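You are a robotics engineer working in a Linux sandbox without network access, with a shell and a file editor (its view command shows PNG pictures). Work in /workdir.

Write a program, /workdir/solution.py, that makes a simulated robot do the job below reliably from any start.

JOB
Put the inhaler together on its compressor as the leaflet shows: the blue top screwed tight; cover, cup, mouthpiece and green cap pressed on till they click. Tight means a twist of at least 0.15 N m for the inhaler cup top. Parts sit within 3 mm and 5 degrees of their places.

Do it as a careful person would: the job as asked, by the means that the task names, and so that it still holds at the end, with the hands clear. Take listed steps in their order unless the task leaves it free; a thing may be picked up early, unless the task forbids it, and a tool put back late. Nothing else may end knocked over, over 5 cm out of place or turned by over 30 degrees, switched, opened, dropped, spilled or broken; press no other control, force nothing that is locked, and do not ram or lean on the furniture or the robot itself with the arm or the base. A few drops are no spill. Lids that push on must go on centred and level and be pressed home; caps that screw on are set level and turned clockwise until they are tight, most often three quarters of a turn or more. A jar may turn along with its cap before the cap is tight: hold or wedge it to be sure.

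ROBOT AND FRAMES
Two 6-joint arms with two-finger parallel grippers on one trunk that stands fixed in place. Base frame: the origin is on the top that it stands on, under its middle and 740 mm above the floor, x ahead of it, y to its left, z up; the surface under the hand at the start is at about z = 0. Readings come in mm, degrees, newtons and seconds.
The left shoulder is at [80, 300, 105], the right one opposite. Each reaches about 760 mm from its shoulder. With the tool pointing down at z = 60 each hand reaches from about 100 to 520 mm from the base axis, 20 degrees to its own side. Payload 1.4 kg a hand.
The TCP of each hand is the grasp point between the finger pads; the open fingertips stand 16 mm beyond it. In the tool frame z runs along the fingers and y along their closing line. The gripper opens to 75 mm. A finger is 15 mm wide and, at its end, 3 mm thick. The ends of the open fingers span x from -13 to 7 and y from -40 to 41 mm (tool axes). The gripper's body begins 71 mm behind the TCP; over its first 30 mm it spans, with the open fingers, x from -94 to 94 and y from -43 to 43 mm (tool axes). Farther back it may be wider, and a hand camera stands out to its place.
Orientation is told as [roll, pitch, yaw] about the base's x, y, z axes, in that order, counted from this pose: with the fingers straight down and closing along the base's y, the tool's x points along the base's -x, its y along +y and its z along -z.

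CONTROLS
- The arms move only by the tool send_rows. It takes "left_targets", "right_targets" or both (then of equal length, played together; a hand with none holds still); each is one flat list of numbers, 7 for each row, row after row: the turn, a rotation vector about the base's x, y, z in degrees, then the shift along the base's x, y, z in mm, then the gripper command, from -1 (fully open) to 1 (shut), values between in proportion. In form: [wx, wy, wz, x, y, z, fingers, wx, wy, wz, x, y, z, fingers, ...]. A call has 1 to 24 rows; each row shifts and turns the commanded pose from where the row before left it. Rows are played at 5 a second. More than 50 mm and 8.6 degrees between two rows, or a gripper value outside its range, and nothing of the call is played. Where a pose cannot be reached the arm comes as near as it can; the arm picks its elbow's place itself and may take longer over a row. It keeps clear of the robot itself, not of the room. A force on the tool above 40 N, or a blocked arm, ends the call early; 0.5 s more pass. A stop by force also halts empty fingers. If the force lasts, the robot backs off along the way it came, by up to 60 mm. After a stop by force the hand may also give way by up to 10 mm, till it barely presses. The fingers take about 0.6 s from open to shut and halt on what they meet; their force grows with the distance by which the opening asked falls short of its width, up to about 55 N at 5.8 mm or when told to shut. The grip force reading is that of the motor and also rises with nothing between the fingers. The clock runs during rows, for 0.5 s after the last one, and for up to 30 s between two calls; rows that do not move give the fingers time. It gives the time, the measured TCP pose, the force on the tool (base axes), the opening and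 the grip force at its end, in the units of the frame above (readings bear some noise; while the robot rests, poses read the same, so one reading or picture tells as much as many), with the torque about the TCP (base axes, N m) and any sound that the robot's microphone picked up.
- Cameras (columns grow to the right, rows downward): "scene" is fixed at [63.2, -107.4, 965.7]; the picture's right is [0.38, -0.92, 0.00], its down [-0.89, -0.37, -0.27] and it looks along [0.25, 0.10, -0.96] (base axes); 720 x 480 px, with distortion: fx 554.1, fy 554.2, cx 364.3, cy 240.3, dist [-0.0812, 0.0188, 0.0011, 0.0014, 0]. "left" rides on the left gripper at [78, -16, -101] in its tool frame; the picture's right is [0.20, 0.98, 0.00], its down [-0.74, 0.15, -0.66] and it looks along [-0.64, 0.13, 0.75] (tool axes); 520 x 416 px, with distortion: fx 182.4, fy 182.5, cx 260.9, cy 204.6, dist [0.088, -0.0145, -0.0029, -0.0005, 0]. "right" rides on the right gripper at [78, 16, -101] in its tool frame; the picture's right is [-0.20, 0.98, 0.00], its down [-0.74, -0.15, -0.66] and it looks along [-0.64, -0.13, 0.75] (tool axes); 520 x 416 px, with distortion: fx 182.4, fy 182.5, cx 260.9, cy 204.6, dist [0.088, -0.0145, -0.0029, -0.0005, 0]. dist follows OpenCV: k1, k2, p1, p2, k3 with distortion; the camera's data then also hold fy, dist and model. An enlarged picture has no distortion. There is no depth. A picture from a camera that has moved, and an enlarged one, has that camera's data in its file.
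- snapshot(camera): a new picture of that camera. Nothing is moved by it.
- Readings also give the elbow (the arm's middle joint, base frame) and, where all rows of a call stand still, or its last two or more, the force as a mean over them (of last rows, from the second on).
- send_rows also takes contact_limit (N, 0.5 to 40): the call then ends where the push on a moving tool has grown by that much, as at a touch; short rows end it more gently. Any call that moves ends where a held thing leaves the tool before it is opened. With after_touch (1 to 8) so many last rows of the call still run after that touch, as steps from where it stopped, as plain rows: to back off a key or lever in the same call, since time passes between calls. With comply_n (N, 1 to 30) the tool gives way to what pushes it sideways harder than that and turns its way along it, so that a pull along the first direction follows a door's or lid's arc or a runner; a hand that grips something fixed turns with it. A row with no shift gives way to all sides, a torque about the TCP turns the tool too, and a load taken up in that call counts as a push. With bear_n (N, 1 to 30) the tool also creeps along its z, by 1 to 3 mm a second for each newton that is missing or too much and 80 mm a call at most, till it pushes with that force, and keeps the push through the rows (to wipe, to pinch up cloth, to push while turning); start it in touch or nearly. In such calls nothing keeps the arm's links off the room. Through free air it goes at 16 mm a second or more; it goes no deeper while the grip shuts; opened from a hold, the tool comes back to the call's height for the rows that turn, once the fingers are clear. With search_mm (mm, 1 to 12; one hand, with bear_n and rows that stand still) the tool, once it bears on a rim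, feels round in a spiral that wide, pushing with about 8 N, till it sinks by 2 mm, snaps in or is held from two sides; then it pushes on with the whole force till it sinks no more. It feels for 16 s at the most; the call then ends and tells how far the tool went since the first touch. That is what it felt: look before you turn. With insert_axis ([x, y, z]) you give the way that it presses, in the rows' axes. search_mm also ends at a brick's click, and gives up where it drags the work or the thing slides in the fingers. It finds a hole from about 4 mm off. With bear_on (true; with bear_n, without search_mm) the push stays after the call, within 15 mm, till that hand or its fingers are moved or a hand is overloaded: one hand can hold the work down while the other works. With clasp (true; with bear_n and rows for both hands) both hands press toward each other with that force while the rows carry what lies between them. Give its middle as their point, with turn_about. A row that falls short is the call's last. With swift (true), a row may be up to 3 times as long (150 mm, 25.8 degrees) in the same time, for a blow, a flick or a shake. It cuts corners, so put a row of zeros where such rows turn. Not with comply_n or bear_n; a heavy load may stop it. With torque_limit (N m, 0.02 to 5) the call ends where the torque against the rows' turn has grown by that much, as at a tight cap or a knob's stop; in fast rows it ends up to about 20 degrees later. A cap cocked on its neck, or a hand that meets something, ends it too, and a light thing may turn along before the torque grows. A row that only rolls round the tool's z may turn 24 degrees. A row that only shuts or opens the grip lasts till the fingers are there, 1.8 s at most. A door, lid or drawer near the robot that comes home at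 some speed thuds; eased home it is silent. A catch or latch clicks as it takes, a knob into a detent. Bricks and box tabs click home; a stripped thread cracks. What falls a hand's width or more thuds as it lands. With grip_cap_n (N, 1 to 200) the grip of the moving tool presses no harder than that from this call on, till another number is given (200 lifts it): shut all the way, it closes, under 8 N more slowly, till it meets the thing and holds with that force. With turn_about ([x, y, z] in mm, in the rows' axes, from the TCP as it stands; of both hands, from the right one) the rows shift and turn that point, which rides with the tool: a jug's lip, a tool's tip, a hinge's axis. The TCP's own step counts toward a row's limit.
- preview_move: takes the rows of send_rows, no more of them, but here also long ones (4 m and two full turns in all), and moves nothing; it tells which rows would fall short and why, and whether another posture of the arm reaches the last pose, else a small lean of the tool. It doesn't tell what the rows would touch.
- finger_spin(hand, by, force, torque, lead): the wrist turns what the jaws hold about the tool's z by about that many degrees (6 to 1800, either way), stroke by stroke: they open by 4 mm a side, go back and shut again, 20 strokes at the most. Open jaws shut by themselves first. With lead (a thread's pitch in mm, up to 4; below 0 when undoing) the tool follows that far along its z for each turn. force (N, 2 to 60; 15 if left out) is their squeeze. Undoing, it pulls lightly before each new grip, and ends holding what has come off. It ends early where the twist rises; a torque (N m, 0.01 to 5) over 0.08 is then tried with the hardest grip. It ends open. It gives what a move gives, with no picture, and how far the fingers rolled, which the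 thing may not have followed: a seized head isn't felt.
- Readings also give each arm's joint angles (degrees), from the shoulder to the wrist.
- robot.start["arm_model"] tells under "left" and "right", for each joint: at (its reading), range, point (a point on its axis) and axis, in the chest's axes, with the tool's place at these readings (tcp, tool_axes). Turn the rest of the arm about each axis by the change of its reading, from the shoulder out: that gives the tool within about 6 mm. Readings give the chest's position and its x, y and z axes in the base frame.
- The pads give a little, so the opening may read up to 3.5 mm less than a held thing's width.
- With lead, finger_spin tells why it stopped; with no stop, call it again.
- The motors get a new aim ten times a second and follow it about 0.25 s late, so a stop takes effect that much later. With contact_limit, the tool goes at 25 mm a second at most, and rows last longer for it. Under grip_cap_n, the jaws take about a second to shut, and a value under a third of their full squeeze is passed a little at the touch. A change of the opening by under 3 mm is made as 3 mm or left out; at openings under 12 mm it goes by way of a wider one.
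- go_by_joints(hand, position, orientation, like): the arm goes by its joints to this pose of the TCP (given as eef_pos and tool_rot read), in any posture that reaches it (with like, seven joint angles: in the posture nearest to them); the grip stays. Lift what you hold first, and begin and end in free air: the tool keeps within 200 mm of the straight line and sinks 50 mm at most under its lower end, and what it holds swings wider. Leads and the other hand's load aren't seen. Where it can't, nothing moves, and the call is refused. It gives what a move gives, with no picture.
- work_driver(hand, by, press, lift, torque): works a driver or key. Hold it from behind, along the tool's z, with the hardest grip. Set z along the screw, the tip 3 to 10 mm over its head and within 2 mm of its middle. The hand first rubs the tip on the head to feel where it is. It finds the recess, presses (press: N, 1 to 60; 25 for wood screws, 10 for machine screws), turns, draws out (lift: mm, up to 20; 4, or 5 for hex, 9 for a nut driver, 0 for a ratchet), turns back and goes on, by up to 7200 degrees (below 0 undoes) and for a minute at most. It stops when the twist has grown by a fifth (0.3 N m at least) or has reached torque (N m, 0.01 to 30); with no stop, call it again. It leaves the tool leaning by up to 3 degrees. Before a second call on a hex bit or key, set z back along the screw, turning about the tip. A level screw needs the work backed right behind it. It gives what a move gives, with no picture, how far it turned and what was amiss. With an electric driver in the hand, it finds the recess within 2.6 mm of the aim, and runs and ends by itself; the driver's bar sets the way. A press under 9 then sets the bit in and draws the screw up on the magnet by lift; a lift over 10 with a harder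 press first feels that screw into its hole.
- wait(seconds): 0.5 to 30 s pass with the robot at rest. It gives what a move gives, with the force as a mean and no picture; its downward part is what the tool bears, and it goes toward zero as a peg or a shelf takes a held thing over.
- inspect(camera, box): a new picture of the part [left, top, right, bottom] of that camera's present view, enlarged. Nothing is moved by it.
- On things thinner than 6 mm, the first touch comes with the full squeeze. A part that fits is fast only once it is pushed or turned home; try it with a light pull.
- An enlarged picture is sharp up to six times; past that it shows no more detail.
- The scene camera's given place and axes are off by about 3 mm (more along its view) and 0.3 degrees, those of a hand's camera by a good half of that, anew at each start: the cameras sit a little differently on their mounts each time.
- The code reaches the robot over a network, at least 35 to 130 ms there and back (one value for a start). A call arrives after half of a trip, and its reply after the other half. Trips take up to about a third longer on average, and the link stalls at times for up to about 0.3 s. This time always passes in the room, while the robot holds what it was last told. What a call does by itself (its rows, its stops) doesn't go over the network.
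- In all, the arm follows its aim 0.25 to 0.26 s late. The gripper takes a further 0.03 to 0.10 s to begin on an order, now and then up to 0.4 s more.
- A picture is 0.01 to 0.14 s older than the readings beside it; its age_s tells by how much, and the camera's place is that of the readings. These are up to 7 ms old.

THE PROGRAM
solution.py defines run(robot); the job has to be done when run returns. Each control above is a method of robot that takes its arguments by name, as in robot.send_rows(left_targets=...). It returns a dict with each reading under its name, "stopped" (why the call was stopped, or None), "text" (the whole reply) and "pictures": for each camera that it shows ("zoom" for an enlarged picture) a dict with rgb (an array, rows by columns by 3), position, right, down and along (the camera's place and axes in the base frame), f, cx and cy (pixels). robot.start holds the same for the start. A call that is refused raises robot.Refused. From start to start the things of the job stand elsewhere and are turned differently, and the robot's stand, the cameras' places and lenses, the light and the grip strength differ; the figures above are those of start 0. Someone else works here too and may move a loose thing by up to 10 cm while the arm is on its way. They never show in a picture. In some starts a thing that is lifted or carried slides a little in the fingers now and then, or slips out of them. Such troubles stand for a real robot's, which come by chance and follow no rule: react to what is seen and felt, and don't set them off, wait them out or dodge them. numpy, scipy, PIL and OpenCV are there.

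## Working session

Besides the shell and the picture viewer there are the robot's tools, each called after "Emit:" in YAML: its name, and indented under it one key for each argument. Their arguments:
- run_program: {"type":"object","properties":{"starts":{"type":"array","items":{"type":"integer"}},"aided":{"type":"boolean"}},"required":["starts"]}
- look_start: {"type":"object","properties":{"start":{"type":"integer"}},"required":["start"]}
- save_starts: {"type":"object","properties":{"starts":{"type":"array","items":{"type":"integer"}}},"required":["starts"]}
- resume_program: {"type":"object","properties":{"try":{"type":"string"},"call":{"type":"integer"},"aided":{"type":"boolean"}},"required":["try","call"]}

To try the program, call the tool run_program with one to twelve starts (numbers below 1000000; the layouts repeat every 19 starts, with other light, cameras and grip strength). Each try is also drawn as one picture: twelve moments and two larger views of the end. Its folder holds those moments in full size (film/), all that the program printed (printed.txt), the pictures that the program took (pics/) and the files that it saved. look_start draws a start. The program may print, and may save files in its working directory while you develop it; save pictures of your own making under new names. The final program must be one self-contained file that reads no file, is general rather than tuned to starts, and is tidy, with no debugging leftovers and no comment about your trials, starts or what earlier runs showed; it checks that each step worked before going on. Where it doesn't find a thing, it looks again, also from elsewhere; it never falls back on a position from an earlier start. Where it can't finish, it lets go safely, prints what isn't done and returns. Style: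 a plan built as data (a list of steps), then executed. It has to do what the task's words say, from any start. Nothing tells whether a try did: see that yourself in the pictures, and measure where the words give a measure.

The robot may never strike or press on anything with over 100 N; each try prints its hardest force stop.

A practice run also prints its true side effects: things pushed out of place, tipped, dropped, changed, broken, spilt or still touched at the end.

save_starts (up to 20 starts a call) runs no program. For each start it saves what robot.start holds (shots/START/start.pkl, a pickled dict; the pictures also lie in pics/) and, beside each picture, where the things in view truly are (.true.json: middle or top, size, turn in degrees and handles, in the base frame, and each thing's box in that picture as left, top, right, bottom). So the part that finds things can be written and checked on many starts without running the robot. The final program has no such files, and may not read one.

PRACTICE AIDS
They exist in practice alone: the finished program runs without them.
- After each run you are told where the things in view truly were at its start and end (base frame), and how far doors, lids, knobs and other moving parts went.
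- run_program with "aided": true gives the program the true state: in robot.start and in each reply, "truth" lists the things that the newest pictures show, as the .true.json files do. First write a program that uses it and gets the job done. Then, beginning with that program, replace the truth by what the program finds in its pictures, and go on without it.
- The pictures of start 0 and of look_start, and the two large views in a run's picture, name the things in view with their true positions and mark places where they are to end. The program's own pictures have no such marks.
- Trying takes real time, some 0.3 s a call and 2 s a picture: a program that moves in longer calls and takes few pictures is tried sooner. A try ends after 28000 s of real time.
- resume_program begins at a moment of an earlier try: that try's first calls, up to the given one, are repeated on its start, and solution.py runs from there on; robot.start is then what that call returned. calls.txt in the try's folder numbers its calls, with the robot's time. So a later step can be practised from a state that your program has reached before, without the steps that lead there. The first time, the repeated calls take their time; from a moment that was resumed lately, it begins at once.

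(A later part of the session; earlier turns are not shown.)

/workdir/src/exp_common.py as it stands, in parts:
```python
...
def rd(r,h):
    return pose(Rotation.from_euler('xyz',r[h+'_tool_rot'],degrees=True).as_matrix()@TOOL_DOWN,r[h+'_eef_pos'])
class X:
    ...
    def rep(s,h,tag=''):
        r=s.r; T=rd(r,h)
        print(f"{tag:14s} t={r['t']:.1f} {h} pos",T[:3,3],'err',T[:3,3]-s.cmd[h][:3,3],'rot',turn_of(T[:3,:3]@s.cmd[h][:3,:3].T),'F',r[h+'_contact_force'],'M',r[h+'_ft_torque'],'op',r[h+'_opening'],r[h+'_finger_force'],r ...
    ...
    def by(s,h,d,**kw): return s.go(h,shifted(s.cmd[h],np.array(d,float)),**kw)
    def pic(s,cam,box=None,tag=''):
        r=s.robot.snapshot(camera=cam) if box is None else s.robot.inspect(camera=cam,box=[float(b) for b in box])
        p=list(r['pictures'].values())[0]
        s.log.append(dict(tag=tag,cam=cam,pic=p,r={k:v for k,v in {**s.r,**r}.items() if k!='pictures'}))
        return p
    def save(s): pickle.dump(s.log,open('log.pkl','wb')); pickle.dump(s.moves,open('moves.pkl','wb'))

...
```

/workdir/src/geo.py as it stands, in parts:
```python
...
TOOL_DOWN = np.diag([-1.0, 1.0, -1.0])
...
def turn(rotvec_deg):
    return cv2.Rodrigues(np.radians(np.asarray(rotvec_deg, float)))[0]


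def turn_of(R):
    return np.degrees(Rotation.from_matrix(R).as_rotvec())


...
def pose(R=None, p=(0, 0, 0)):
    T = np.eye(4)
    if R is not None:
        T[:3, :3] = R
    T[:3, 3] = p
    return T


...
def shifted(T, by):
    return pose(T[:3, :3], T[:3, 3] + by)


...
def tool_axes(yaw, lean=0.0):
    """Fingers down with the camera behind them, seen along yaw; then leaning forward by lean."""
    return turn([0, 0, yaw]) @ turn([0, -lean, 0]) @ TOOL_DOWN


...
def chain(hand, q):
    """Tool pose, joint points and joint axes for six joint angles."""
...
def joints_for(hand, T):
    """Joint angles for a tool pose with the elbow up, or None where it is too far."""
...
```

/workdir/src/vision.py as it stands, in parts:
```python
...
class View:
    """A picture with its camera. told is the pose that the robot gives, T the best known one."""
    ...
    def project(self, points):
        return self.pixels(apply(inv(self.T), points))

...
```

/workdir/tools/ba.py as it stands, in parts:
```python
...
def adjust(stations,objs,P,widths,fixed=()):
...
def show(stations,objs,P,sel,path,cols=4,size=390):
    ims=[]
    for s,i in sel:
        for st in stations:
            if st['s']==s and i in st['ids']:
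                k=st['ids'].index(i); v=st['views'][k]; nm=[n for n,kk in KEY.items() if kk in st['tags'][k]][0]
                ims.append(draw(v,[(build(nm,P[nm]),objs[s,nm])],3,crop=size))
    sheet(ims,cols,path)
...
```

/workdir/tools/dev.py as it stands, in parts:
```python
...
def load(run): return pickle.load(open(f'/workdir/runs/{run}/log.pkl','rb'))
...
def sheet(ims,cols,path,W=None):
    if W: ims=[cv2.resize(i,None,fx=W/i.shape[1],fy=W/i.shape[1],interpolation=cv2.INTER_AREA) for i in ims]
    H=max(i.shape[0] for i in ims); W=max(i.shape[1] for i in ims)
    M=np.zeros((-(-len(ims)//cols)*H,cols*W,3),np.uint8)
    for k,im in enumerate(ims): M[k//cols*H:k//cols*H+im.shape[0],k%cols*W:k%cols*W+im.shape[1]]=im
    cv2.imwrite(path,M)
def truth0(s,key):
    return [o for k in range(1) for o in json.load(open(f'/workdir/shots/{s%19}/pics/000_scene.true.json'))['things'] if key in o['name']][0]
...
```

```bash
cd /workdir && cat > src/e5.py <<'E'
def jac(h,q):
    T,P,A=chain(h,q); return np.vstack([np.cross(A,T[:3,3]-P).T/1000,A.T])
def rpy(T): return [float(v) for v in Rotation.from_matrix(T[:3,:3]@TOOL_DOWN.T).as_euler('xyz',degrees=True)]
K=np.array([100,120,100,10,10,10.]); SL=np.array([.33,.8,.8,.8,.5,.45])
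def run(robot):
    x=X(robot); h='right'; rng=np.random.default_rng(0)
    def rows(qs,tag='',show=False,**kw):
        out=[]; A=x.cmd[h]
        for q in qs:
            T=chain(h,q)[0]; out+=list(turn_of(T[:3,:3]@A[:3,:3].T))+list(T[:3,3]-A[:3,3])+[1]; A=T
        x.r=robot.send_rows(right_targets=[float(v) for v in out],**kw); x.cmd[h]=A
        x.moves.append(dict(h=h,cmd=A,tag=tag,r={k:v for k,v in x.r.items() if k not in('pictures','text')},goal=goal))
        if show or x.r['stopped']: x.rep(h,tag)
    def now(): return joints_for(h,rd(x.r,h))
    def gbj(T0):
        x.r=robot.go_by_joints(hand=h,position=[float(v) for v in T0[:3,3]],orientation=rpy(T0)); x.cmd[h]=T0
    x.by(h,[-60,0,20],g=1); goal=None
    for name,lean,yaw in (('lean',30,0),('side',40,50)):
        T0=pose(tool_axes(yaw,lean),(330,-270,60)); gbj(T0)
        x.by(h,[0,0,-45],step=5,tail=3); q0=now(); a0=joints_for(h,x.cmd[h]); J=jac(h,q0); x.pic(h,tag='free')
        last=a0
        for F in (5,10,15,20,25,30,35,20,0):
            a=a0+np.degrees(J.T@[0,0,-F,0,0,0]/K)
            rows([last+(a-last)*s for s in (.25,.5,.75,1,1,1,1)],f'{name}{F}',True); last=a
            if F==25: x.pic(h,tag='load')
            if x.r['stopped']: break
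        x.by(h,[0,0,45])
    T0=pose(tool_axes(40,30),(330,-200,160)); gbj(T0)
    for mode in range(4):
      for k in range(22):
        T=shifted(T0,rng.normal(size=3)*[5,5,5]) if mode<2 else shifted(rd(x.r,h),rng.normal(size=3)*1.5)
        goal=joints_for(h,T); q=now(); d=np.sign(goal-q)*(abs(goal-q)>.05)
        if mode in(0,2): qs=[goal+SL*d]*3
        if mode==1: qs=[q+(goal-q)*s+SL*d for s in (.25,.5,.75,1,1,1)]
        if mode==3: qs=[goal+SL*d*1.7,goal+SL*d*.5,goal+SL*d*.5]
        rows(qs,f'm{mode}')
    x.save()
E
cat src/geo.py src/vision.py src/exp_common.py src/e5.py > solution.py
cat > tools/t7.py <<'E'
exec(open('tools/dev.py').read())
M=pickle.load(open(f'runs/{sys.argv[1]}/moves.pkl','rb')); h='right'
for mode in sorted({m['tag'] for m in M if m['tag'].startswith('m')}):
    D=[];E=[];P=[]
    for a,b in zip(M,M[1:]):
        if b['tag']==mode:
            q0,q1=(joints_for(h,rd(m['r'],h)) for m in (a,b)); D.append(b['goal']-q0); E.append(q1-b['goal']); P.append(rd(b['r'],h)[:3,3]-chain(h,b['goal'])[0][:3,3])
    D,E,P=map(np.array,(D,E,P)); D,E,P=D[1:],E[1:],P[1:]
    print(mode,'pos err mean',P.mean(0),'std',P.std(0))
    for j in range(6):
        o=np.argsort(D[:,j]); print('  ',j,' '.join(f'{d:.1f}:{e:+.2f}' for d,e in zip(D[o,j],E[o,j])))
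E
```

```text
(no output)
```

Emit:
run_program:
  starts: [3]

```text
start 3: the program ran to its end; ended at 164 s after 118 calls; force stops 0; side effects: none; picture: runs/009_start3/film.png
truly, at the start (base frame, mm): inhaler compressor middle [339.0, -90.0, 49.0], turned -90.0 degrees; felt air filter middle [226.0, 105.0, 19.0], turned -16.0 degrees; mist jet cone middle [437.0, -48.0, 31.0], turned 152.0 degrees; air filter cover middle [225.0, -162.0, 21.0], turned -70.0 degrees; inhaler medicine cup middle [216.0, -48.0, 27.0], turned -64.0 degrees; inhaler cup top middle [437.0, -353.0, 29.0], turned 173.0 degrees; inhaler mouthpiece middle [442.0, -280.0, 20.0], turned 113.0 degrees; air valve cap middle [116.0, 164.0, 7.0], turned 158.0 degrees; blue work board middle [339.0, -90.0, 11.0], turned -90.0 degrees; inhaler leaflet middle [602.0, -31.0, 133.0], turned -88.0 degrees
truly, at the end (base frame, mm): inhaler compressor middle [339.0, -90.0, 49.0], turned -90.0 degrees; felt air filter middle [226.0, 105.0, 19.0], turned -16.0 degrees; mist jet cone middle [437.0, -48.0, 31.0], turned 152.0 degrees; air filter cover middle [225.0, -162.0, 21.0], turned -70.0 degrees; inhaler medicine cup middle [212.0, -50.0, 27.0], turned -156.0 degrees; inhaler cup top middle [437.0, -353.0, 29.0], turned 173.0 degrees; inhaler mouthpiece middle [442.0, -280.0, 21.0], turned 110.0 degrees; air valve cap middle [116.0, 164.0, 7.0], turned 158.0 degrees; blue work board middle [339.0, -90.0, 11.0], turned -90.0 degrees; inhaler leaflet middle [602.0, -31.0, 133.0], turned -88.0 degrees
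   4.8  31.07] rot [  0.92 -10.88   0.21] F [1.1, -0.8, 13.6] M [0.04, -0.06, 0.05] op 0.0 45.7 
lean20         t=13.4 right pos [ 326.7 -271.3   17.6] err [61.63  5.85 36.22] rot [  1.29 -14.24   0.07] F [0.3, 0.0, 18.7] M [0.02, -0.08, 0.02] op 0.0 45.2 
lean25         t=15.4 right pos [ 324.3 -271.6   14.6] err [76.17  7.44 38.85] rot [  1.59 -17.5    0.1 ] F [1.9, 0.0, 18.1] M [-0.02, -0.11, 0.02] op 0.0 45.4 
lean30         t=17.4 right pos [ 322.9 -271.5   13.4] err [91.86  9.44 42.15] rot [  1.89 -21.06   0.15] F [3.5, -0.4, 20.4] M [0.03, -0.14, 0.03] op 0.0 45.6 
lean35         t=18.8 right pos [ 322.7 -272.3   13.2] err [108.82  10.55  45.32] rot [  2.25 -24.72   0.04] F [1.9, -0.4, 22.4] M [-0.01, -0.2, 0.04] op 0.0 45.0 
lean20         t=20.8 right pos [ 326.4 -271.9   15.8] err [61.33  5.25 34.42] rot [  1.28 -14.24  -0.03] F [-1.5, 0.1, 16.9] M [0.01, -0.16, 0.01] op 0.0 45.4 
lean0          t=22.7 right pos [ 330.  -271.    20.1] err [ 0.  -1.   5.1] rot [-0.09 -0.5   0.15] F [-6.1, -0.2, 6.8] M [0.04, -0.08, -0.01] op 0.0 45.0 
side5          t=29.8 right pos [ 329.7 -270.1   19.9] err [13.6   2.63 15.19] rot [ 0.93 -3.22  0.1 ] F [-1.3, -0.1, 9.6] M [-0.01, 0.02, 0.03] op 0.0 45.1 
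side10         t=31.8 right pos [ 329.2 -271.2   19.4] err [27.56  4.23 24.05] rot [ 1.82 -6.68  0.53] F [0.1, -1.2, 12.9] M [0.02, 0.01, -0.03] op 0.0 45.0 
side15         t=33.7 right pos [ 328.8 -270.4   18.6] err [42.1   7.72 31.66] rot [  2.81 -10.08   1.03] F [-0.9, 0.0, 16.0] M [0.04, -0.04, 0.02] op 0.0 45.2 
side20         t=35.7 right pos [ 327.2 -271.7   17.5] err [55.87  9.09 37.98] rot [  3.92 -13.19   1.08] F [-0.7, 0.7, 17.9] M [0.03, -0.09, -0.02] op 0.0 45.8 
side25         t=37.7 right pos [ 324.6 -271.6   14.5] err [68.98 11.86 41.38] rot [  5.05 -16.35   1.36] F [2.0, 1.5, 18.8] M [0.06, -0.15, -0.06] op 0.0 45.4 
side30         t=39.7 right pos [ 323.2 -271.7   13.4] err [83.57 14.42 45.64] rot [  6.12 -19.75   1.59] F [2.6, 2.0, 20.2] M [0.09, -0.23, -0.08] op 0.0 45.6 
side35         t=41.7 right pos [ 322.7 -271.8   13. ] err [99.25 16.98 49.55] rot [  7.26 -23.26   1.77] F [1.5, 1.9, 24.6] M [0.1, -0.25, -0.05] op 0.0 44.8 
side20         t=43.6 right pos [ 326.6 -271.9   16.5] err [55.27  8.89 36.98] rot [  3.85 -13.6    1.39] F [-0.8, 2.5, 17.4] M [0.02, -0.11, -0.02] op 0.0 45.0 
side0          t=45.6 right pos [ 329.8 -270.6   20.3] err [-0.2 -0.6  5.3] rot [ 0.03 -0.43 -0.26] F [-5.0, -0.5, 4.9] M [-0.06, -0.03, -0.02] op 0.0 44.6
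```

```bash
cd /workdir && python3 tools/t7.py 009_start3
```

```text
m0 pos err mean [-0.92 -0.52 -1.19] std [1.07 0.63 1.37]
   0 -2.2:+0.28 -2.2:+0.19 -2.1:-0.24 -1.0:+0.12 -1.0:+0.07 -0.8:+0.04 -0.6:+0.12 -0.5:-0.38 0.1:+0.19 0.2:+0.10 0.2:-0.03 0.3:-0.08 0.3:-0.30 0.7:-0.22 0.7:-0.18 0.9:-0.19 1.1:+0.14 1.3:+0.06 1.4:+0.06 1.6:+0.09 2.5:-0.07
   1 -3.7:-0.29 -3.0:-0.46 -1.9:-0.03 -1.8:-0.59 -1.4:-0.33 -1.1:-0.68 -0.7:-0.25 -0.3:+0.11 -0.2:+0.20 -0.2:-0.16 0.3:+0.33 0.3:-0.26 0.5:+0.50 0.7:-0.17 1.2:+0.20 1.3:+0.65 1.3:-0.02 1.8:+0.29 2.0:-0.18 2.1:+0.52 2.3:+0.18
   2 -2.7:+0.06 -2.7:+0.84 -2.3:+0.19 -2.1:+0.29 -1.7:-0.14 -1.3:+0.54 -0.9:+0.53 -0.2:-0.02 -0.1:+0.03 -0.0:-0.01 0.1:+0.60 0.2:-0.23 0.2:+0.32 0.3:+0.14 0.6:+0.24 0.9:+0.30 1.1:+0.17 1.3:+0.03 2.0:+0.13 2.0:+0.33 2.4:-0.06
   3 -3.0:+0.57 -2.2:+0.12 -2.1:+0.30 -1.9:-0.22 -1.3:+0.22 -1.2:-0.15 -1.1:+0.28 -0.6:+0.01 -0.3:+0.43 -0.3:-0.03 -0.1:+0.13 -0.0:+0.10 0.7:-0.07 0.8:-0.26 0.9:+0.24 0.9:-0.37 1.0:+0.25 1.3:-0.16 1.9:+0.02 2.0:-0.15 2.6:+0.32
   4 -1.1:+0.28 -1.0:+0.35 -1.0:-0.12 -0.7:+0.25 -0.6:-0.05 -0.4:-0.29 -0.4:+0.12 -0.3:+0.08 -0.2:-0.08 -0.2:+0.14 0.0:-0.02 0.1:+0.18 0.2:-0.12 0.2:-0.03 0.4:-0.12 0.5:+0.27 0.5:+0.20 0.5:-0.10 0.6:+0.09 0.9:+0.02 1.2:+0.16
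   5 -2.0:-0.21 -1.9:+0.32 -1.8:+0.63 -0.9:+0.06 -0.9:+0.06 -0.8:+0.16 -0.4:-0.22 -0.4:-0.04 0.0:-0.07 0.1:+0.27 0.2:-0.20 0.3:-0.24 0.4:-0.08 0.5:-0.40 0.6:+0.03 0.7:-0.34 1.1:+0.05 1.2:-0.15 1.3:+0.10 1.6:-0.03 2.3:-0.11
m1 pos err mean [-0.93 -0.18 -1.21] std [0.64 0.6  0.97]
   0 -2.4:+0.05 -2.4:+0.39 -2.2:+0.11 -1.8:+0.15 -1.8:+0.15 -1.5:+0.20 -1.3:-0.12 -1.3:+0.27 -0.8:-0.04 -0.5:+0.05 -0.1:-0.03 0.1:+0.19 0.4:+0.19 0.6:-0.11 0.7:+0.03 1.3:-0.03 1.6:+0.02 1.6:-0.03 1.8:-0.09 2.6:+0.01 2.7:+0.00
   1 -4.5:-0.12 -2.7:+0.02 -2.7:-0.13 -1.6:+0.06 -1.6:-0.02 -1.4:+0.27 -1.4:+0.07 -1.2:+0.40 -0.6:-0.29 -0.3:-0.10 -0.0:-0.04 -0.0:+0.03 0.2:+0.38 0.3:-0.02 0.6:+0.45 0.7:+0.33 0.8:+0.30 2.1:+0.06 2.1:+0.06 2.6:+0.23 3.5:+0.15
   2 -3.9:+0.21 -3.7:+0.17 -2.4:-0.19 -2.3:+0.46 -1.7:+0.41 -1.7:+0.32 -1.5:+0.13 -1.2:+0.40 -0.9:+0.01 -0.6:+0.23 -0.4:+0.39 0.2:+0.00 1.1:-0.29 1.3:+0.15 1.9:-0.14 2.4:-0.01 2.4:-0.46 2.8:-0.03 2.9:+0.08 3.2:-0.01 3.4:+0.03
   3 -2.7:+0.18 -2.7:+0.16 -2.0:+0.13 -1.7:+0.43 -1.7:+0.08 -1.3:+0.48 -0.8:+0.17 -0.7:+0.15 -0.5:+0.28 -0.3:+0.05 0.1:-0.06 0.1:+0.06 0.1:+0.29 0.6:+0.14 0.8:+0.30 1.2:-0.05 1.3:+0.14 1.4:+0.55 1.5:+0.01 1.9:+0.10 2.4:-0.01
   4 -1.2:+0.13 -1.2:+0.00 -1.1:+0.50 -1.1:+0.00 -1.0:+0.11 -0.9:+0.24 -0.8:-0.07 -0.7:+0.32 -0.4:-0.09 -0.3:+0.15 -0.0:-0.02 -0.0:-0.12 0.2:+0.20 0.2:+0.17 0.2:+0.32 0.6:+0.16 0.6:+0.14 0.6:-0.01 0.9:-0.00 1.0:+0.07 1.0:+0.03
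   5 -2.3:+0.35 -2.1:+0.24 -2.1:+0.53 -1.6:+0.12 -1.6:+0.35 -1.5:+0.28 -1.2:+0.13 -1.0:+0.06 -1.0:+0.37 -0.2:+0.13 -0.1:-0.06 -0.0:-0.06 0.3:+0.10 0.5:+0.06 0.5:+0.05 0.9:-0.09 1.3:+0.12 1.4:-0.01 1.5:+0.01 2.2:+0.11 2.3:-0.21
m2 pos err mean [-0.54 -0.22 -0.94] std [0.87 0.57 1.18]
   0 -0.8:-0.30 -0.6:+0.06 -0.6:-0.04 -0.3:+0.05 -0.3:-0.14 -0.2:-0.16 -0.1:+0.09 -0.1:+0.06 -0.1:-0.12 -0.1:-0.11 -0.0:-0.25 0.0:+0.13 0.1:-0.02 0.1:+0.23 0.1:-0.07 0.1:+0.17 0.3:-0.06 0.4:+0.26 0.4:-0.06 0.5:+0.14 0.7:+0.26
   1 -0.7:-0.04 -0.6:-0.41 -0.3:-0.36 -0.2:-0.06 -0.1:-0.45 -0.1:-0.32 -0.1:-0.20 -0.1:-0.00 -0.1:-0.07 -0.0:+0.14 -0.0:+0.07 0.0:+0.02 0.1:-0.02 0.1:+0.15 0.2:-0.00 0.2:+0.22 0.2:+0.26 0.3:+0.36 0.4:+0.01 0.5:-0.08 0.6:-0.16
   2 -0.8:+0.81 -0.8:+0.49 -0.5:+0.13 -0.3:+0.11 -0.3:+0.15 -0.2:+0.05 -0.2:-0.00 -0.1:+0.12 -0.1:+0.10 -0.1:+0.18 -0.1:+0.09 -0.1:-0.08 0.4:+0.42 0.4:-0.20 0.4:+0.55 0.4:+0.42 0.5:+0.08 0.6:+0.28 0.6:+0.07 0.7:+0.20 0.7:+0.60
   3 -0.6:-0.14 -0.5:-0.07 -0.5:+0.18 -0.5:-0.22 -0.4:-0.14 -0.3:+0.18 -0.2:-0.38 -0.2:-0.37 -0.2:-0.23 0.0:-0.07 0.0:+0.11 0.0:-0.11 0.0:+0.02 0.1:+0.07 0.1:-0.19 0.2:-0.13 0.2:-0.12 0.2:-0.23 0.3:+0.12 0.4:+0.13 0.7:+0.15
   4 -0.3:-0.37 -0.3:+0.07 -0.3:+0.05 -0.1:+0.06 -0.1:-0.17 -0.1:-0.14 -0.1:-0.06 -0.1:+0.09 -0.1:-0.06 -0.0:+0.18 -0.0:-0.13 0.0:+0.09 0.0:-0.09 0.0:-0.00 0.0:-0.14 0.1:+0.36 0.1:-0.01 0.2:+0.39 0.2:+0.12 0.2:+0.13 0.3:+0.43
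   5 -0.7:-0.31 -0.6:+0.25 -0.6:+0.09 -0.3:+0.14 -0.2:-0.07 -0.1:+0.01 -0.1:-0.03 -0.1:+0.08 -0.1:+0.02 -0.1:+0.12 -0.0:-0.11 0.0:+0.05 0.0:-0.09 0.1:-0.02 0.1:-0.06 0.1:+0.25 0.3:+0.00 0.3:+0.26 0.4:-0.14 0.5:+0.21 0.6:+0.24
m3 pos err mean [-0.37 -0.32 -0.84] std [0.49 0.64 1.4 ]
   0 -1.0:+0.11 -0.5:-0.02 -0.4:-0.08 -0.3:-0.07 -0.3:+0.20 -0.3:-0.31 -0.3:+0.08 -0.3:-0.02 -0.2:-0.15 -0.2:+0.12 -0.2:+0.08 -0.1:-0.04 -0.0:-0.02 0.2:+0.01 0.2:-0.25 0.3:-0.01 0.6:-0.24 0.7:-0.05 0.8:-0.21 0.9:-0.27 0.9:-0.07
   1 -0.5:-0.20 -0.5:-0.23 -0.4:-0.34 -0.4:-0.52 -0.4:+0.01 -0.3:-0.27 -0.2:-0.05 -0.2:-0.15 -0.2:-0.01 -0.1:-0.16 -0.0:+0.00 -0.0:-0.05 0.1:+0.37 0.2:+0.36 0.2:+0.26 0.2:+0.22 0.2:+0.42 0.3:+0.17 0.4:+0.45 0.5:+0.28 1.0:+0.72
   2 -0.6:+0.30 -0.5:+0.40 -0.3:+0.02 -0.3:+0.10 -0.2:+0.03 -0.2:+0.22 -0.2:+0.21 -0.1:+0.13 -0.1:-0.19 -0.0:+0.04 -0.0:+0.08 0.1:+0.18 0.1:+0.22 0.3:+0.11 0.3:-0.03 0.3:+0.21 0.3:+0.12 0.3:+0.02 0.4:-0.08 0.8:+0.03 1.0:+0.09
   3 -0.9:+0.08 -0.5:+0.08 -0.4:+0.10 -0.4:-0.05 -0.3:-0.09 -0.2:-0.00 -0.2:+0.04 -0.2:-0.08 -0.1:-0.07 -0.1:-0.13 -0.0:+0.01 0.0:+0.03 0.0:-0.06 0.0:-0.06 0.1:+0.18 0.2:+0.16 0.2:-0.01 0.3:-0.15 0.4:+0.10 0.5:+0.02 0.6:-0.02
   4 -0.4:+0.09 -0.2:+0.04 -0.2:-0.03 -0.1:+0.08 -0.1:-0.01 -0.1:-0.25 -0.1:-0.04 -0.1:+0.07 -0.1:-0.16 -0.1:+0.03 -0.1:-0.06 -0.1:+0.08 -0.0:+0.01 0.1:+0.16 0.1:-0.07 0.1:+0.02 0.2:-0.05 0.3:+0.00 0.3:-0.04 0.3:-0.07 0.4:-0.08
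   5 -0.9:+0.31 -0.5:+0.18 -0.4:+0.23 -0.3:+0.21 -0.3:+0.27 -0.3:-0.20 -0.3:+0.11 -0.3:+0.16 -0.2:-0.02 -0.2:+0.26 -0.2:+0.07 -0.1:+0.05 -0.0:+0.02 0.2:-0.01 0.2:-0.01 0.3:-0.08 0.5:-0.27 0.6:-0.12 0.7:-0.20 0.8:-0.24 0.9:-0.13
```

```bash
cd /workdir && cat > tools/t6.py <<'E'
exec(open('tools/dev.py').read())
M=pickle.load(open('runs/009_start3/moves.pkl','rb'))
def jac(h,q):
    T,P,A=chain(h,q); return np.vstack([np.cross(A,T[:3,3]-P).T/1000,A.T])
h='right'
for m in M[1:23]:
    T=rd(m['r'],h);q=joints_for(h,T); qc=joints_for(h,m['cmd'])
    F=np.array(m['r'].get(h+'_mean force',m['r'][h+'_contact_force']))
    print(f"{m['tag']:7s}",T[:3,3],q,(qc-q).round(2),-(jac(h,q).T@np.r_[F,m['r'][h+'_ft_torque']]).round(2),F.round(1))
L=load('009_start3')
b=truth0(3,'board'); B=pose(turn([0,0,b['yaw']]),b['centre'][:2]+[0])
ims=[cv2.resize(l['pic']['rgb'][::-1,::-1,::-1],None,fx=1.4,fy=1.4) for l in L[:2]]
sheet(ims,2,'pics/a.png')
E
python3 tools/t6.py
```

```text
        [ 330.  -270.6   20.4] [  7.31 -11.93 142.14  20.27  93.41   6.18] [ 0.29  0.49  1.11 -1.86  0.37  0.41] [ 0.25  0.77  0.77  0.04 -0.18  0.09] [-0.6 -1.2  3.6]
lean5   [ 329.5 -270.6   19.8] [  7.37 -11.97 142.32  20.14  93.5    6.15] [0.22 1.13 1.81 0.57 0.16 0.43] [ 0.35  1.96  2.26  0.48 -0.22  0.06] [-0.4 -1.4  8.2]
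lean10  [ 329.1 -270.7   19.4] [  7.47 -12.01 142.45  20.07  93.65   6.06] [ 0.13  1.76  2.56  2.95 -0.11  0.52] [ 0.16  3.01  3.8   1.1  -0.12  0.05] [ 0.7 -0.7 11.7]
lean15  [ 328.5 -270.5   19.2] [  7.6  -12.03 142.48  20.18  93.8    6.19] [-0.01  2.39  3.4   5.14 -0.4   0.4 ] [ 0.06  3.6   4.36  1.18 -0.09  0.04] [-0.  -0.4 14.2]
lean20  [ 326.7 -271.3   17.6] [  7.44 -11.97 142.7   20.29  93.73   6.16] [ 0.15  2.93  4.06  7.32 -0.46  0.42] [-0.01  4.4   5.49  1.56 -0.08  0.01] [ 0.6  0.  17.2]
lean25  [ 324.3 -271.6   14.6] [  7.46 -11.76 143.13  20.15  93.73   6.11] [ 0.14  3.32  4.5   9.76 -0.59  0.46] [ 0.08  4.62  6.06  1.89 -0.18  0.04] [ 1.9 -0.2 17.7]
lean30  [ 322.9 -271.5   13.4] [  7.57 -11.77 143.38  20.12  93.82   6.13] [ 0.03  3.93  5.13 12.09 -0.8   0.44] [ 0.13  5.16  6.79  2.13 -0.19  0.03] [ 2.3 -0.4 19.7]
lean35  [ 322.7 -272.3   13.2] [  7.38 -11.74 143.37  20.19  93.76   6.06] [ 0.21  4.5   6.02 14.32 -0.88  0.51] [ 0.12  5.83  7.51  2.3  -0.24  0.06] [ 1.9 -0.4 22.4]
lean20  [ 326.4 -271.9   15.8] [  7.32 -11.83 143.05  19.79  93.72   6.14] [ 0.27  2.79  3.71  7.82 -0.44  0.44] [ 0.    4.26  4.67  1.04 -0.1   0.02] [-2.  -0.3 17.3]
lean0   [ 330.  -271.    20.1] [  7.42 -12.54 142.96  19.29  93.76   6.23] [ 0.17  1.09  0.29 -0.88  0.03  0.35] [-0.02  1.47  0.26 -0.75 -0.   -0.  ] [-6.4 -0.6  7.7]
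        [ 339.2 -270.3   57.8] [  7.31 -15.29 136.28  27.2   93.72   6.13] [ 0.28 -0.64 -0.78  3.45  0.07  0.46] [-0.03 -0.18 -0.    0.21  0.04 -0.04] [ 1.   0.3 -1.2]
        [ 329.9 -270.7   20.5] [ -6.52 -10.3  142.66  23.03  58.08 -48.85] [-0.13  0.67  1.09 -1.91 -0.55 -0.49] [-0.14  0.69  0.65 -0.04  0.24 -0.15] [-0.7  0.7  3.5]
side5   [ 329.7 -270.1   19.9] [ -6.51 -10.32 142.91  22.66  57.9  -48.7 ] [-0.14  1.28  1.67  0.48  1.17 -0.64] [0.2  2.12 2.42 0.51 0.34 0.02] [-0.5 -0.9  8.9]
side10  [ 329.2 -271.2   19.4] [ -6.67 -10.28 142.92  22.81  58.03 -48.85] [ 0.02  1.83  2.49  2.35  2.61 -0.5 ] [ 0.24  3.08  3.65  0.86  0.57 -0.02] [-0.2 -0.8 12.7]
side15  [ 328.8 -270.4   18.6] [ -6.41 -10.18 142.97  22.75  58.22 -48.69] [-0.24  2.3   3.29  4.43  3.97 -0.66] [ 0.15  3.84  4.22  0.84  0.8  -0.01] [-1.5 -0.8 16.1]
side20  [ 327.2 -271.7   17.5] [ -6.72 -10.06 143.    23.11  58.24 -48.73] [ 0.06  2.77  4.09  6.09  5.51 -0.62] [-0.04  4.42  5.26  1.32  1.04  0.  ] [ 0.1  0.2 17.9]
side25  [ 324.6 -271.6   14.5] [ -6.73  -9.92 143.52  22.94  58.28 -48.83] [ 0.08  3.22  4.41  8.29  7.03 -0.52] [-0.24  4.68  5.85  1.65  1.25 -0.  ] [ 1.4  1.3 18.5]
side30  [ 323.2 -271.7   13.4] [ -6.72  -9.95 143.74  22.99  58.36 -48.95] [ 0.07  3.84  5.03 10.26  8.5  -0.41] [-0.38  5.23  6.53  1.87  1.49 -0.01] [ 1.6  1.9 20.5]
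side35  [ 322.7 -271.8   13. ] [ -6.72  -9.94 143.78  23.06  58.4  -49.09] [ 0.07  4.41  5.82 12.2  10.02 -0.27] [-0.43  6.22  7.82  2.24  1.74  0.03] [ 2.1  2.1 24.5]
side20  [ 326.6 -271.9   16.5] [ -6.8  -10.3  143.54  22.6   58.14 -49.15] [ 0.14  3.01  3.55  6.61  5.61 -0.2 ] [-0.32  4.22  5.02  1.28  1.15 -0.01] [ 0.2  1.3 17. ]
side0   [ 329.8 -270.6   20.3] [ -6.82 -10.79 143.45  22.09  57.48 -49.2 ] [ 0.17  1.17  0.29 -0.97  0.04 -0.14] [-0.08  1.11  0.24 -0.53  0.28 -0.12] [-4.5 -0.1  5.9]
        [ 334.2 -270.9   56.3] [ -6.79 -14.08 137.13  31.17  57.47 -49.12] [ 0.14 -0.5  -0.85  2.37  0.05 -0.22] [-0.48 -0.23 -0.21  0.03  0.19 -0.02] [ 0.6  1.9 -1.1]
```

View /workdir/pics/a.png

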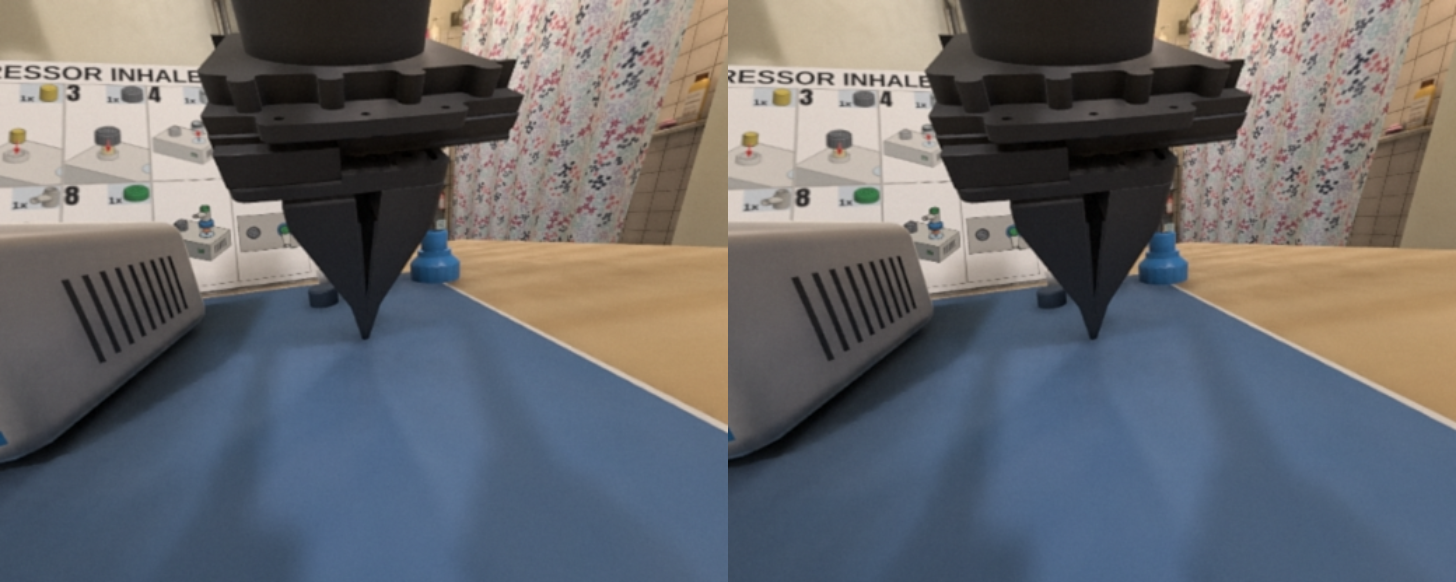

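```bash
cd /workdir
cat > tools/t8.py <<'E'
exec(open('tools/dev.py').read())
ims=[]
for s in (0,17):
    L=load(f'004_start{s}'); c=np.array(truth0(s,'medic')['centre'])
    for i,l in enumerate(L):
        if 'medic' in l['tag'] and l['pic'].get('dist') is None:
            v=View(l['pic']); im=v.rgb[...,::-1]
            if l['cam']=='scene':
                uv=v.project(c); im=cv2.getRectSubPix(im.copy(),(200,200),tuple(map(float,uv)))
            else: im=im[::-1,::-1][:,52:-52]
            ims.append(cv2.resize(im,(390,390),interpolation=cv2.INTER_CUBIC))
print(len(ims)); sheet(ims[:12],4,'pics/a.png')
E
python3 tools/t8.py
```

```text
8
```

View /workdir/pics/a.png

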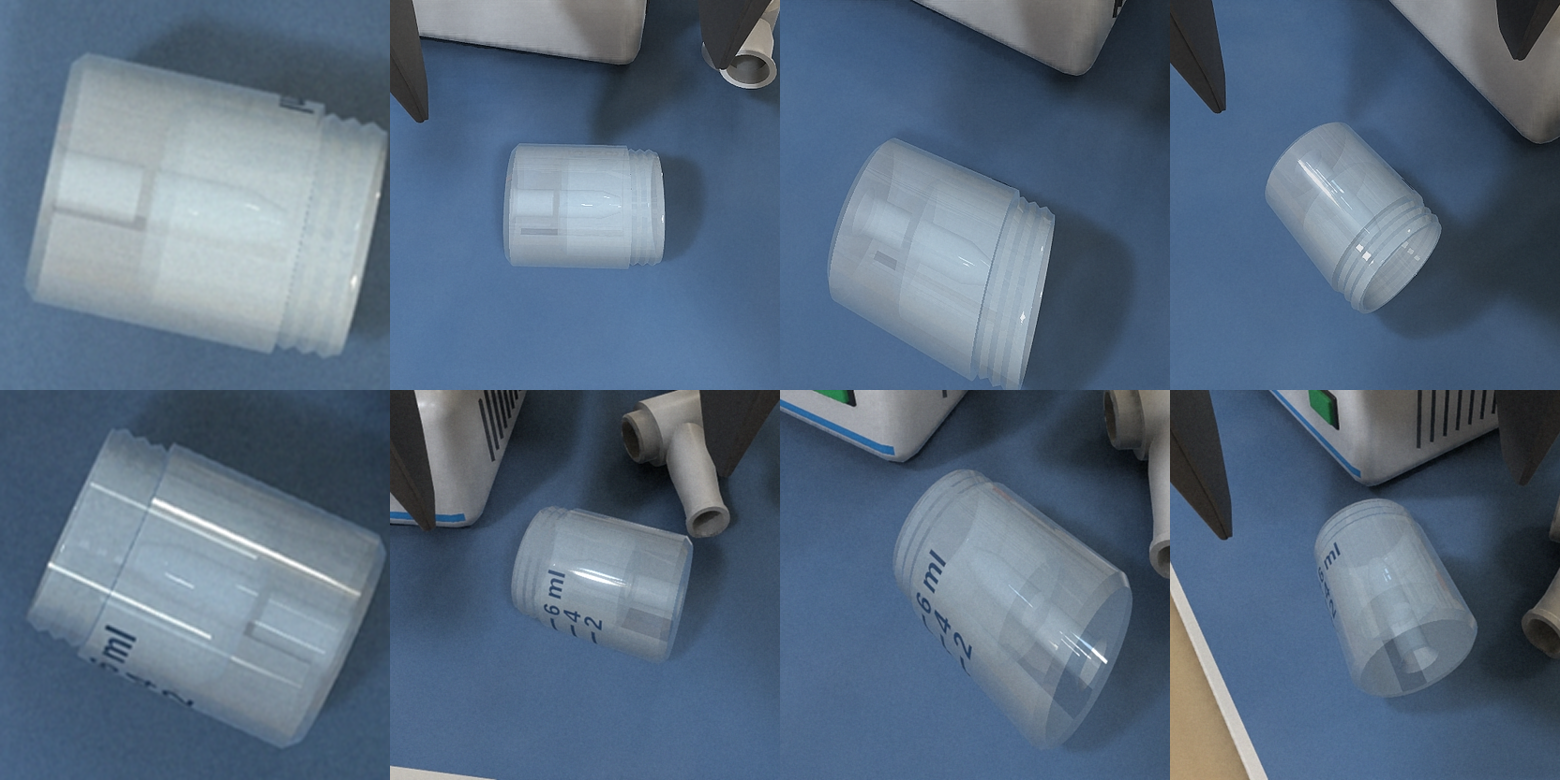

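```bash
cd /workdir && cat > tools/t9.py <<'E'
src=open('tools/ba.py').read().split("if __name__")[0]; exec(src)
stations,objs,P=pickle.load(open('ba.pkl','rb'))
for s in (0,17): objs[s,'cup']=objs[s,'cup']@pose(turn([180,0,0]),(0,0,48))
P['cup']=dict(r=19,rb=17.5,zb=1.5,z1=39,rt=17.2,h=48,ri=15.3,rtt=16.3)
P['cone'].update(z1=2,r6=4.6,z5=44.7,h=46,r5=5.9)
adjust(stations,objs,P,[4,3,3,2,2,1.5,1.5],fixed=[('cone','h'),('cup','h')])
pickle.dump(([(st['s'],st['h'],st['ids'],st['views'][0].T) for st in stations],objs,P),open('ba_small.pkl','wb'))
def tags(s,k): return [st['ids'][1] for st in stations if st['s']==s and st['h']!='scene' and k in st['tags'][1]]
sel=[(0,i) for i in tags(0,'medic')[:2]]+[(17,i) for i in tags(17,'medic')[:1]]+[(0,i) for i in tags(0,'cone')[:2]]+[(17,i) for i in tags(17,'cone')[:1]]+[(0,i) for i in tags(0,'cup top')[:1]]+[(17,i) for i in tags(17,'mouth')[:1]]
show(stations,objs,P,sel,'pics/a.png')
E
time python3 tools/t9.py
```

```text
4 {'comp': (0.79, 0.74), 'filter': (0.87, 0.82), 'cover': (0.86, 0.7), 'cap': (0.86, 0.86), 'cone': (0.88, 1.0), 'top': (0.81, 1.05), 'mouth': (0.86, 1.05), 'cup': (0.7, 1.41), 'board': (0.95, 0.28)}
3 {'comp': (0.77, 0.61), 'filter': (0.84, 0.71), 'cover': (0.84, 0.59), 'cap': (0.83, 0.76), 'cone': (0.87, 0.71), 'top': (0.77, 0.9), 'mouth': (0.84, 0.89), 'cup': (0.7, 1.04), 'board': (0.95, 0.28)}
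3 {'comp': (0.78, 0.54), 'filter': (0.84, 0.71), 'cover': (0.84, 0.59), 'cap': (0.83, 0.75), 'cone': (0.87, 0.7), 'top': (0.77, 0.9), 'mouth': (0.84, 0.87), 'cup': (0.72, 0.93), 'board': (0.95, 0.28)}
2 {'comp': (0.76, 0.43), 'filter': (0.8, 0.57), 'cover': (0.81, 0.46), 'cap': (0.78, 0.64), 'cone': (0.82, 0.6), 'top': (0.71, 0.71), 'mouth': (0.79, 0.7), 'cup': (0.69, 0.63), 'board': (0.94, 0.26)}
2 {'comp': (0.76, 0.42), 'filter': (0.8, 0.54), 'cover': (0.81, 0.46), 'cap': (0.78, 0.63), 'cone': (0.82, 0.6), 'top': (0.71, 0.7), 'mouth': (0.8, 0.66), 'cup': (0.69, 0.59), 'board': (0.94, 0.26)}
1.5 {'comp': (0.71, 0.45), 'filter': (0.77, 0.45), 'cover': (0.79, 0.38), 'cap': (0.73, 0.54), 'cone': (0.77, 0.53), 'top': (0.67, 0.58), 'mouth': (0.77, 0.56), 'cup': (0.66, 0.49), 'board': (0.93, 0.25)}
1.5 {'comp': (0.74, 0.37), 'filter': (0.77, 0.44), 'cover': (0.79, 0.38), 'cap': (0.74, 0.53), 'cone': (0.77, 0.53), 'top': (0.67, 0.58), 'mouth': (0.77, 0.54), 'cup': (0.66, 0.47), 'board': (0.93, 0.25)}
comp {'hx': 84.69, 'hy': 54.77, 'top': 75.49, 'bot': 10.8, 'rnd': 9.02, 'cx': 39.92, 'dr': 21.83, 'sr': 3.72, 'st': 88.79, 'sc': 1.88, 'fx': -45.78, 'fr': 14.94, 'fh': 84.65, 'fc': -0.2, 'fi': 10.32, 'fic': -0.98, 'ffl': 74.85}
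filter {'r': 9.3, 'h': 22.06, 'c': 1.02, 'cz': 1.44}
cover {'r': 18.54, 'h': 25.83, 'rt': 16.49, 'zc': 22.61}
cap {'r': 14.42, 'h': 13.26, 'rt': 13.09, 'zc': 10.79}
cone {'r': 12.67, 'z1': 0.3, 'r2': 7.64, 'z2': 8.17, 'r3': 7.45, 'z3': 21.11, 'r4': 5.96, 'z4': 28.26, 'r5': 5.98, 'z5': 44.53, 'r6': 5.2, 'h': 46.0}
top {'r': 21.82, 'z1': 14.03, 'r2': 14.43, 'z2': 26.13, 'z3': 26.13, 'r4': 11.39, 'z5': 40.37, 'r6': 10.31, 'h': 42.14, 'ri': 8.83}
mouth {'r': 14.46, 'z1': 37.83, 'r2': 10.99, 'z2': 45.39, 'r3': 10.92, 'h': 45.54, 'ri': 8.29, 'sz': 22.43, 'sa': 18.22, 'k': 1.3, 'a0': 9.03, 'l1': 24.84, 'a1': 9.03, 'l2': 40.59, 'a2': 7.04, 'l3': 49.73, 'a3': 7.81, 'l4': 51.78, 'ai': 5.89, 'rb': 9.86}
cup {'r': 18.87, 'rb': 16.45, 'zb': 2.02, 'z1': 37.99, 'rt': 17.59, 'h': 48.0, 'ri': 16.52, 'rtt': 16.73}
real	0m32.431s
user	0m31.844s
sys	0m0.748s
```

View /workdir/pics/a.png

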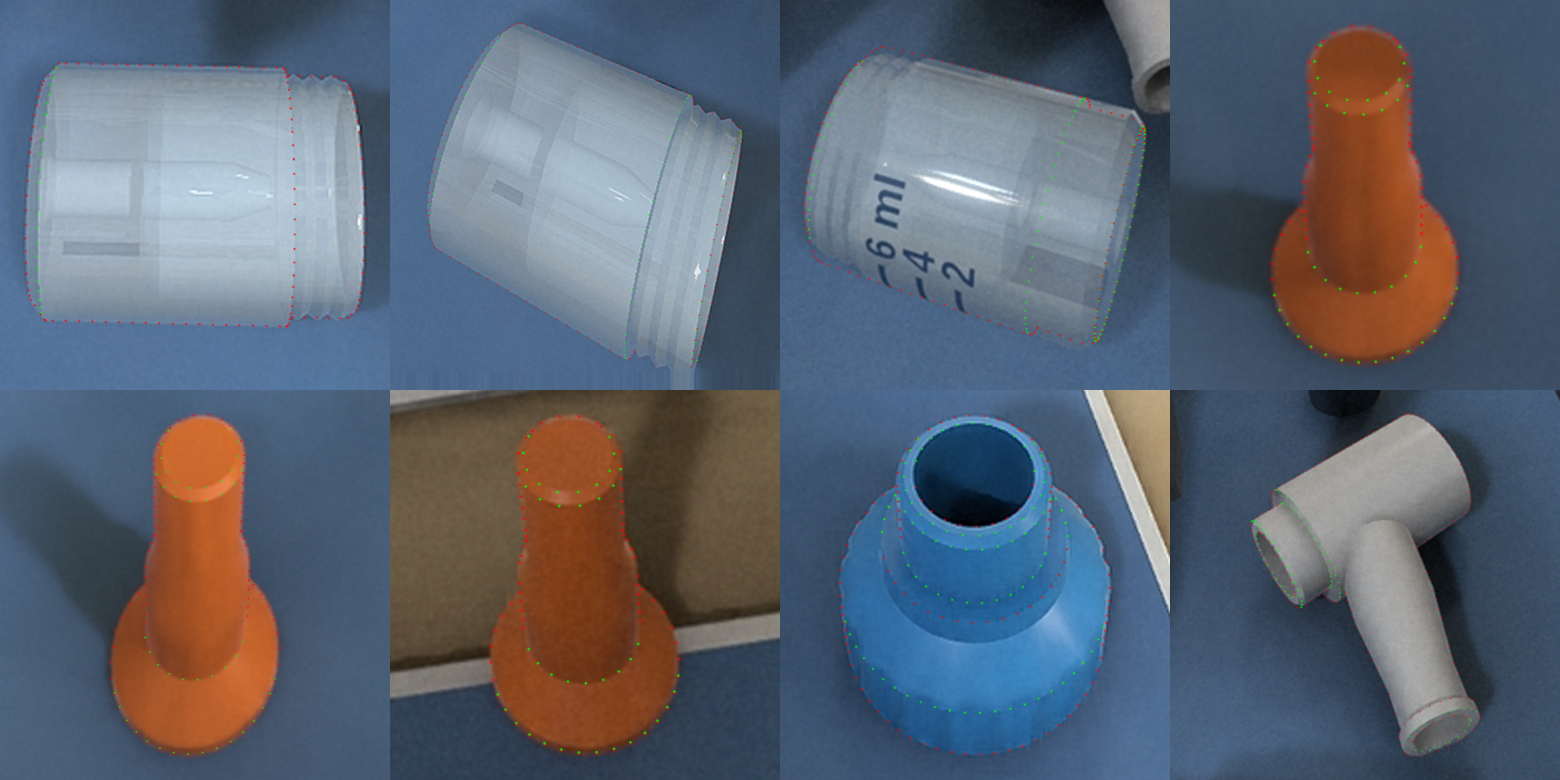

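```bash
cd /workdir && rm ba.pkl && df -h . | tail -1 && ls runs/004_start0/pics | head -5; ls runs/004_start0; cat runs/004_start0/pics/*.json | head -c 900; python3 - <<'E'
import pickle
L=pickle.load(open('/workdir/runs/004_start0/log.pkl','rb'))
for l in L[:3]+L[9:11]: print({k:(v.shape if k=='rgb' else v) for k,v in l['pic'].items()})
print(L[0]['r']['text'][:600])
E
```

```text
/dev/vda        252G  1.7G   80G   3% /
000_left.json
000_left.png
000_right.json
000_right.png
000_scene.json
calls.txt
film
film.png
log.pkl
pics
printed.txt
solution.py
{"position": [320.9, 280.0, 217.0], "right": [-0.2112, 0.9774, -0.0074], "down": [0.7445, 0.1657, 0.6467], "along": [0.6332, 0.1311, -0.7628], "f": 182.4, "cx": 260.9, "cy": 204.6, "fy": 182.5, "dist": [0.088, -0.0145, -0.0029, -0.0005, 0], "model": "radial", "age_s": 0.03}{"position": [323.3, -279.3, 225.1], "right": [0.2074, 0.9783, 0.0064], "down": [0.7492, -0.1631, 0.6419], "along": [0.629, -0.1283, -0.7667], "f": 182.4, "cx": 260.9, "cy": 204.6, "fy": 182.5, "dist": [0.088, -0.0145, -0.0029, -0.0005, 0], "model": "radial", "age_s": 0.022}{"position": [63.2, -107.4, 965.7], "right": [0.3821, -0.9241, 0.0], "down": [-0.8888, -0.3675, -0.274], "along": [0.2532, 0.1047, -0.9617], "f": 554.1, "cx": 364.3, "cy": 240.3, "fy": 554.2, "dist": [-0.0812, 0.0188, 0.0011, 0.0014, 0], "model": "radial", "age_s": 0.113}{"position": [63.2, -107.4, 965.7], "right": [0.3821, -0.9241, 0.0], "down": [-{'position': array([  63.2, -107.4,  965.7]), 'right': array([ 0.3821, -0.9241,  0.    ]), 'down': array([-0.8888, -0.3675, -0.274 ]), 'along': array([ 0.2532,  0.1047, -0.9617]), 'f': 554.1, 'cx': 364.3, 'cy': 240.3, 'fy': 554.2, 'dist': array([-0.0812,  0.0188,  0.0011,  0.0014,  0.    ]), 'model': 'radial', 'age_s': 0.097, 'rgb': (480,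 720, 3)}
{'position': array([  63.2, -107.4,  965.7]), 'right': array([ 0.3821, -0.9241,  0.    ]), 'down': array([-0.8888, -0.3675, -0.274 ]), 'along': array([ 0.2532,  0.1047, -0.9617]), 'f': 1924.2, 'cx': 242.3, 'cy': 428.2, 'age_s': 0.074, 'rgb': (482, 720, 3)}
{'position': array([  63.2, -107.4,  965.7]), 'right': array([ 0.3821, -0.9241,  0.    ]), 'down': array([-0.8888, -0.3675, -0.274 ]), 'along': array([ 0.2532,  0.1047, -0.9617]), 'f': 3307.4, 'cx': 579.8, 'cy': -137.8, 'age_s': 0.117, 'rgb': (482, 720, 3)}
{'position': array([359.5,  74.1, 221.6]), 'right': array([ 0.8222,  0.5644, -0.074 ]), 'down': array([ 0.2824, -0.2915,  0.9139]), 'along': array([ 0.4943, -0.7723, -0.399 ]), 'f': 182.4, 'cx': 260.9, 'cy': 204.6, 'fy': 182.5, 'dist': array([ 0.088 , -0.0145, -0.0029, -0.0005,  0.    ]), 'model': 'radial', 'age_s': 0.03, 'rgb': (416, 520, 3)}
{'position': array([359.5,  74.1, 221.6]), 'right': array([ 0.8222,  0.5644, -0.074 ]), 'down': array([ 0.2824, -0.2915,  0.9139]), 'along': array([ 0.4943, -0.7724, -0.399 ]), 'f': 326.1, 'cx': 251.2, 'cy': 341.0, 'age_s': 0.05, 'rgb': (417, 520, 3)}
taken
```

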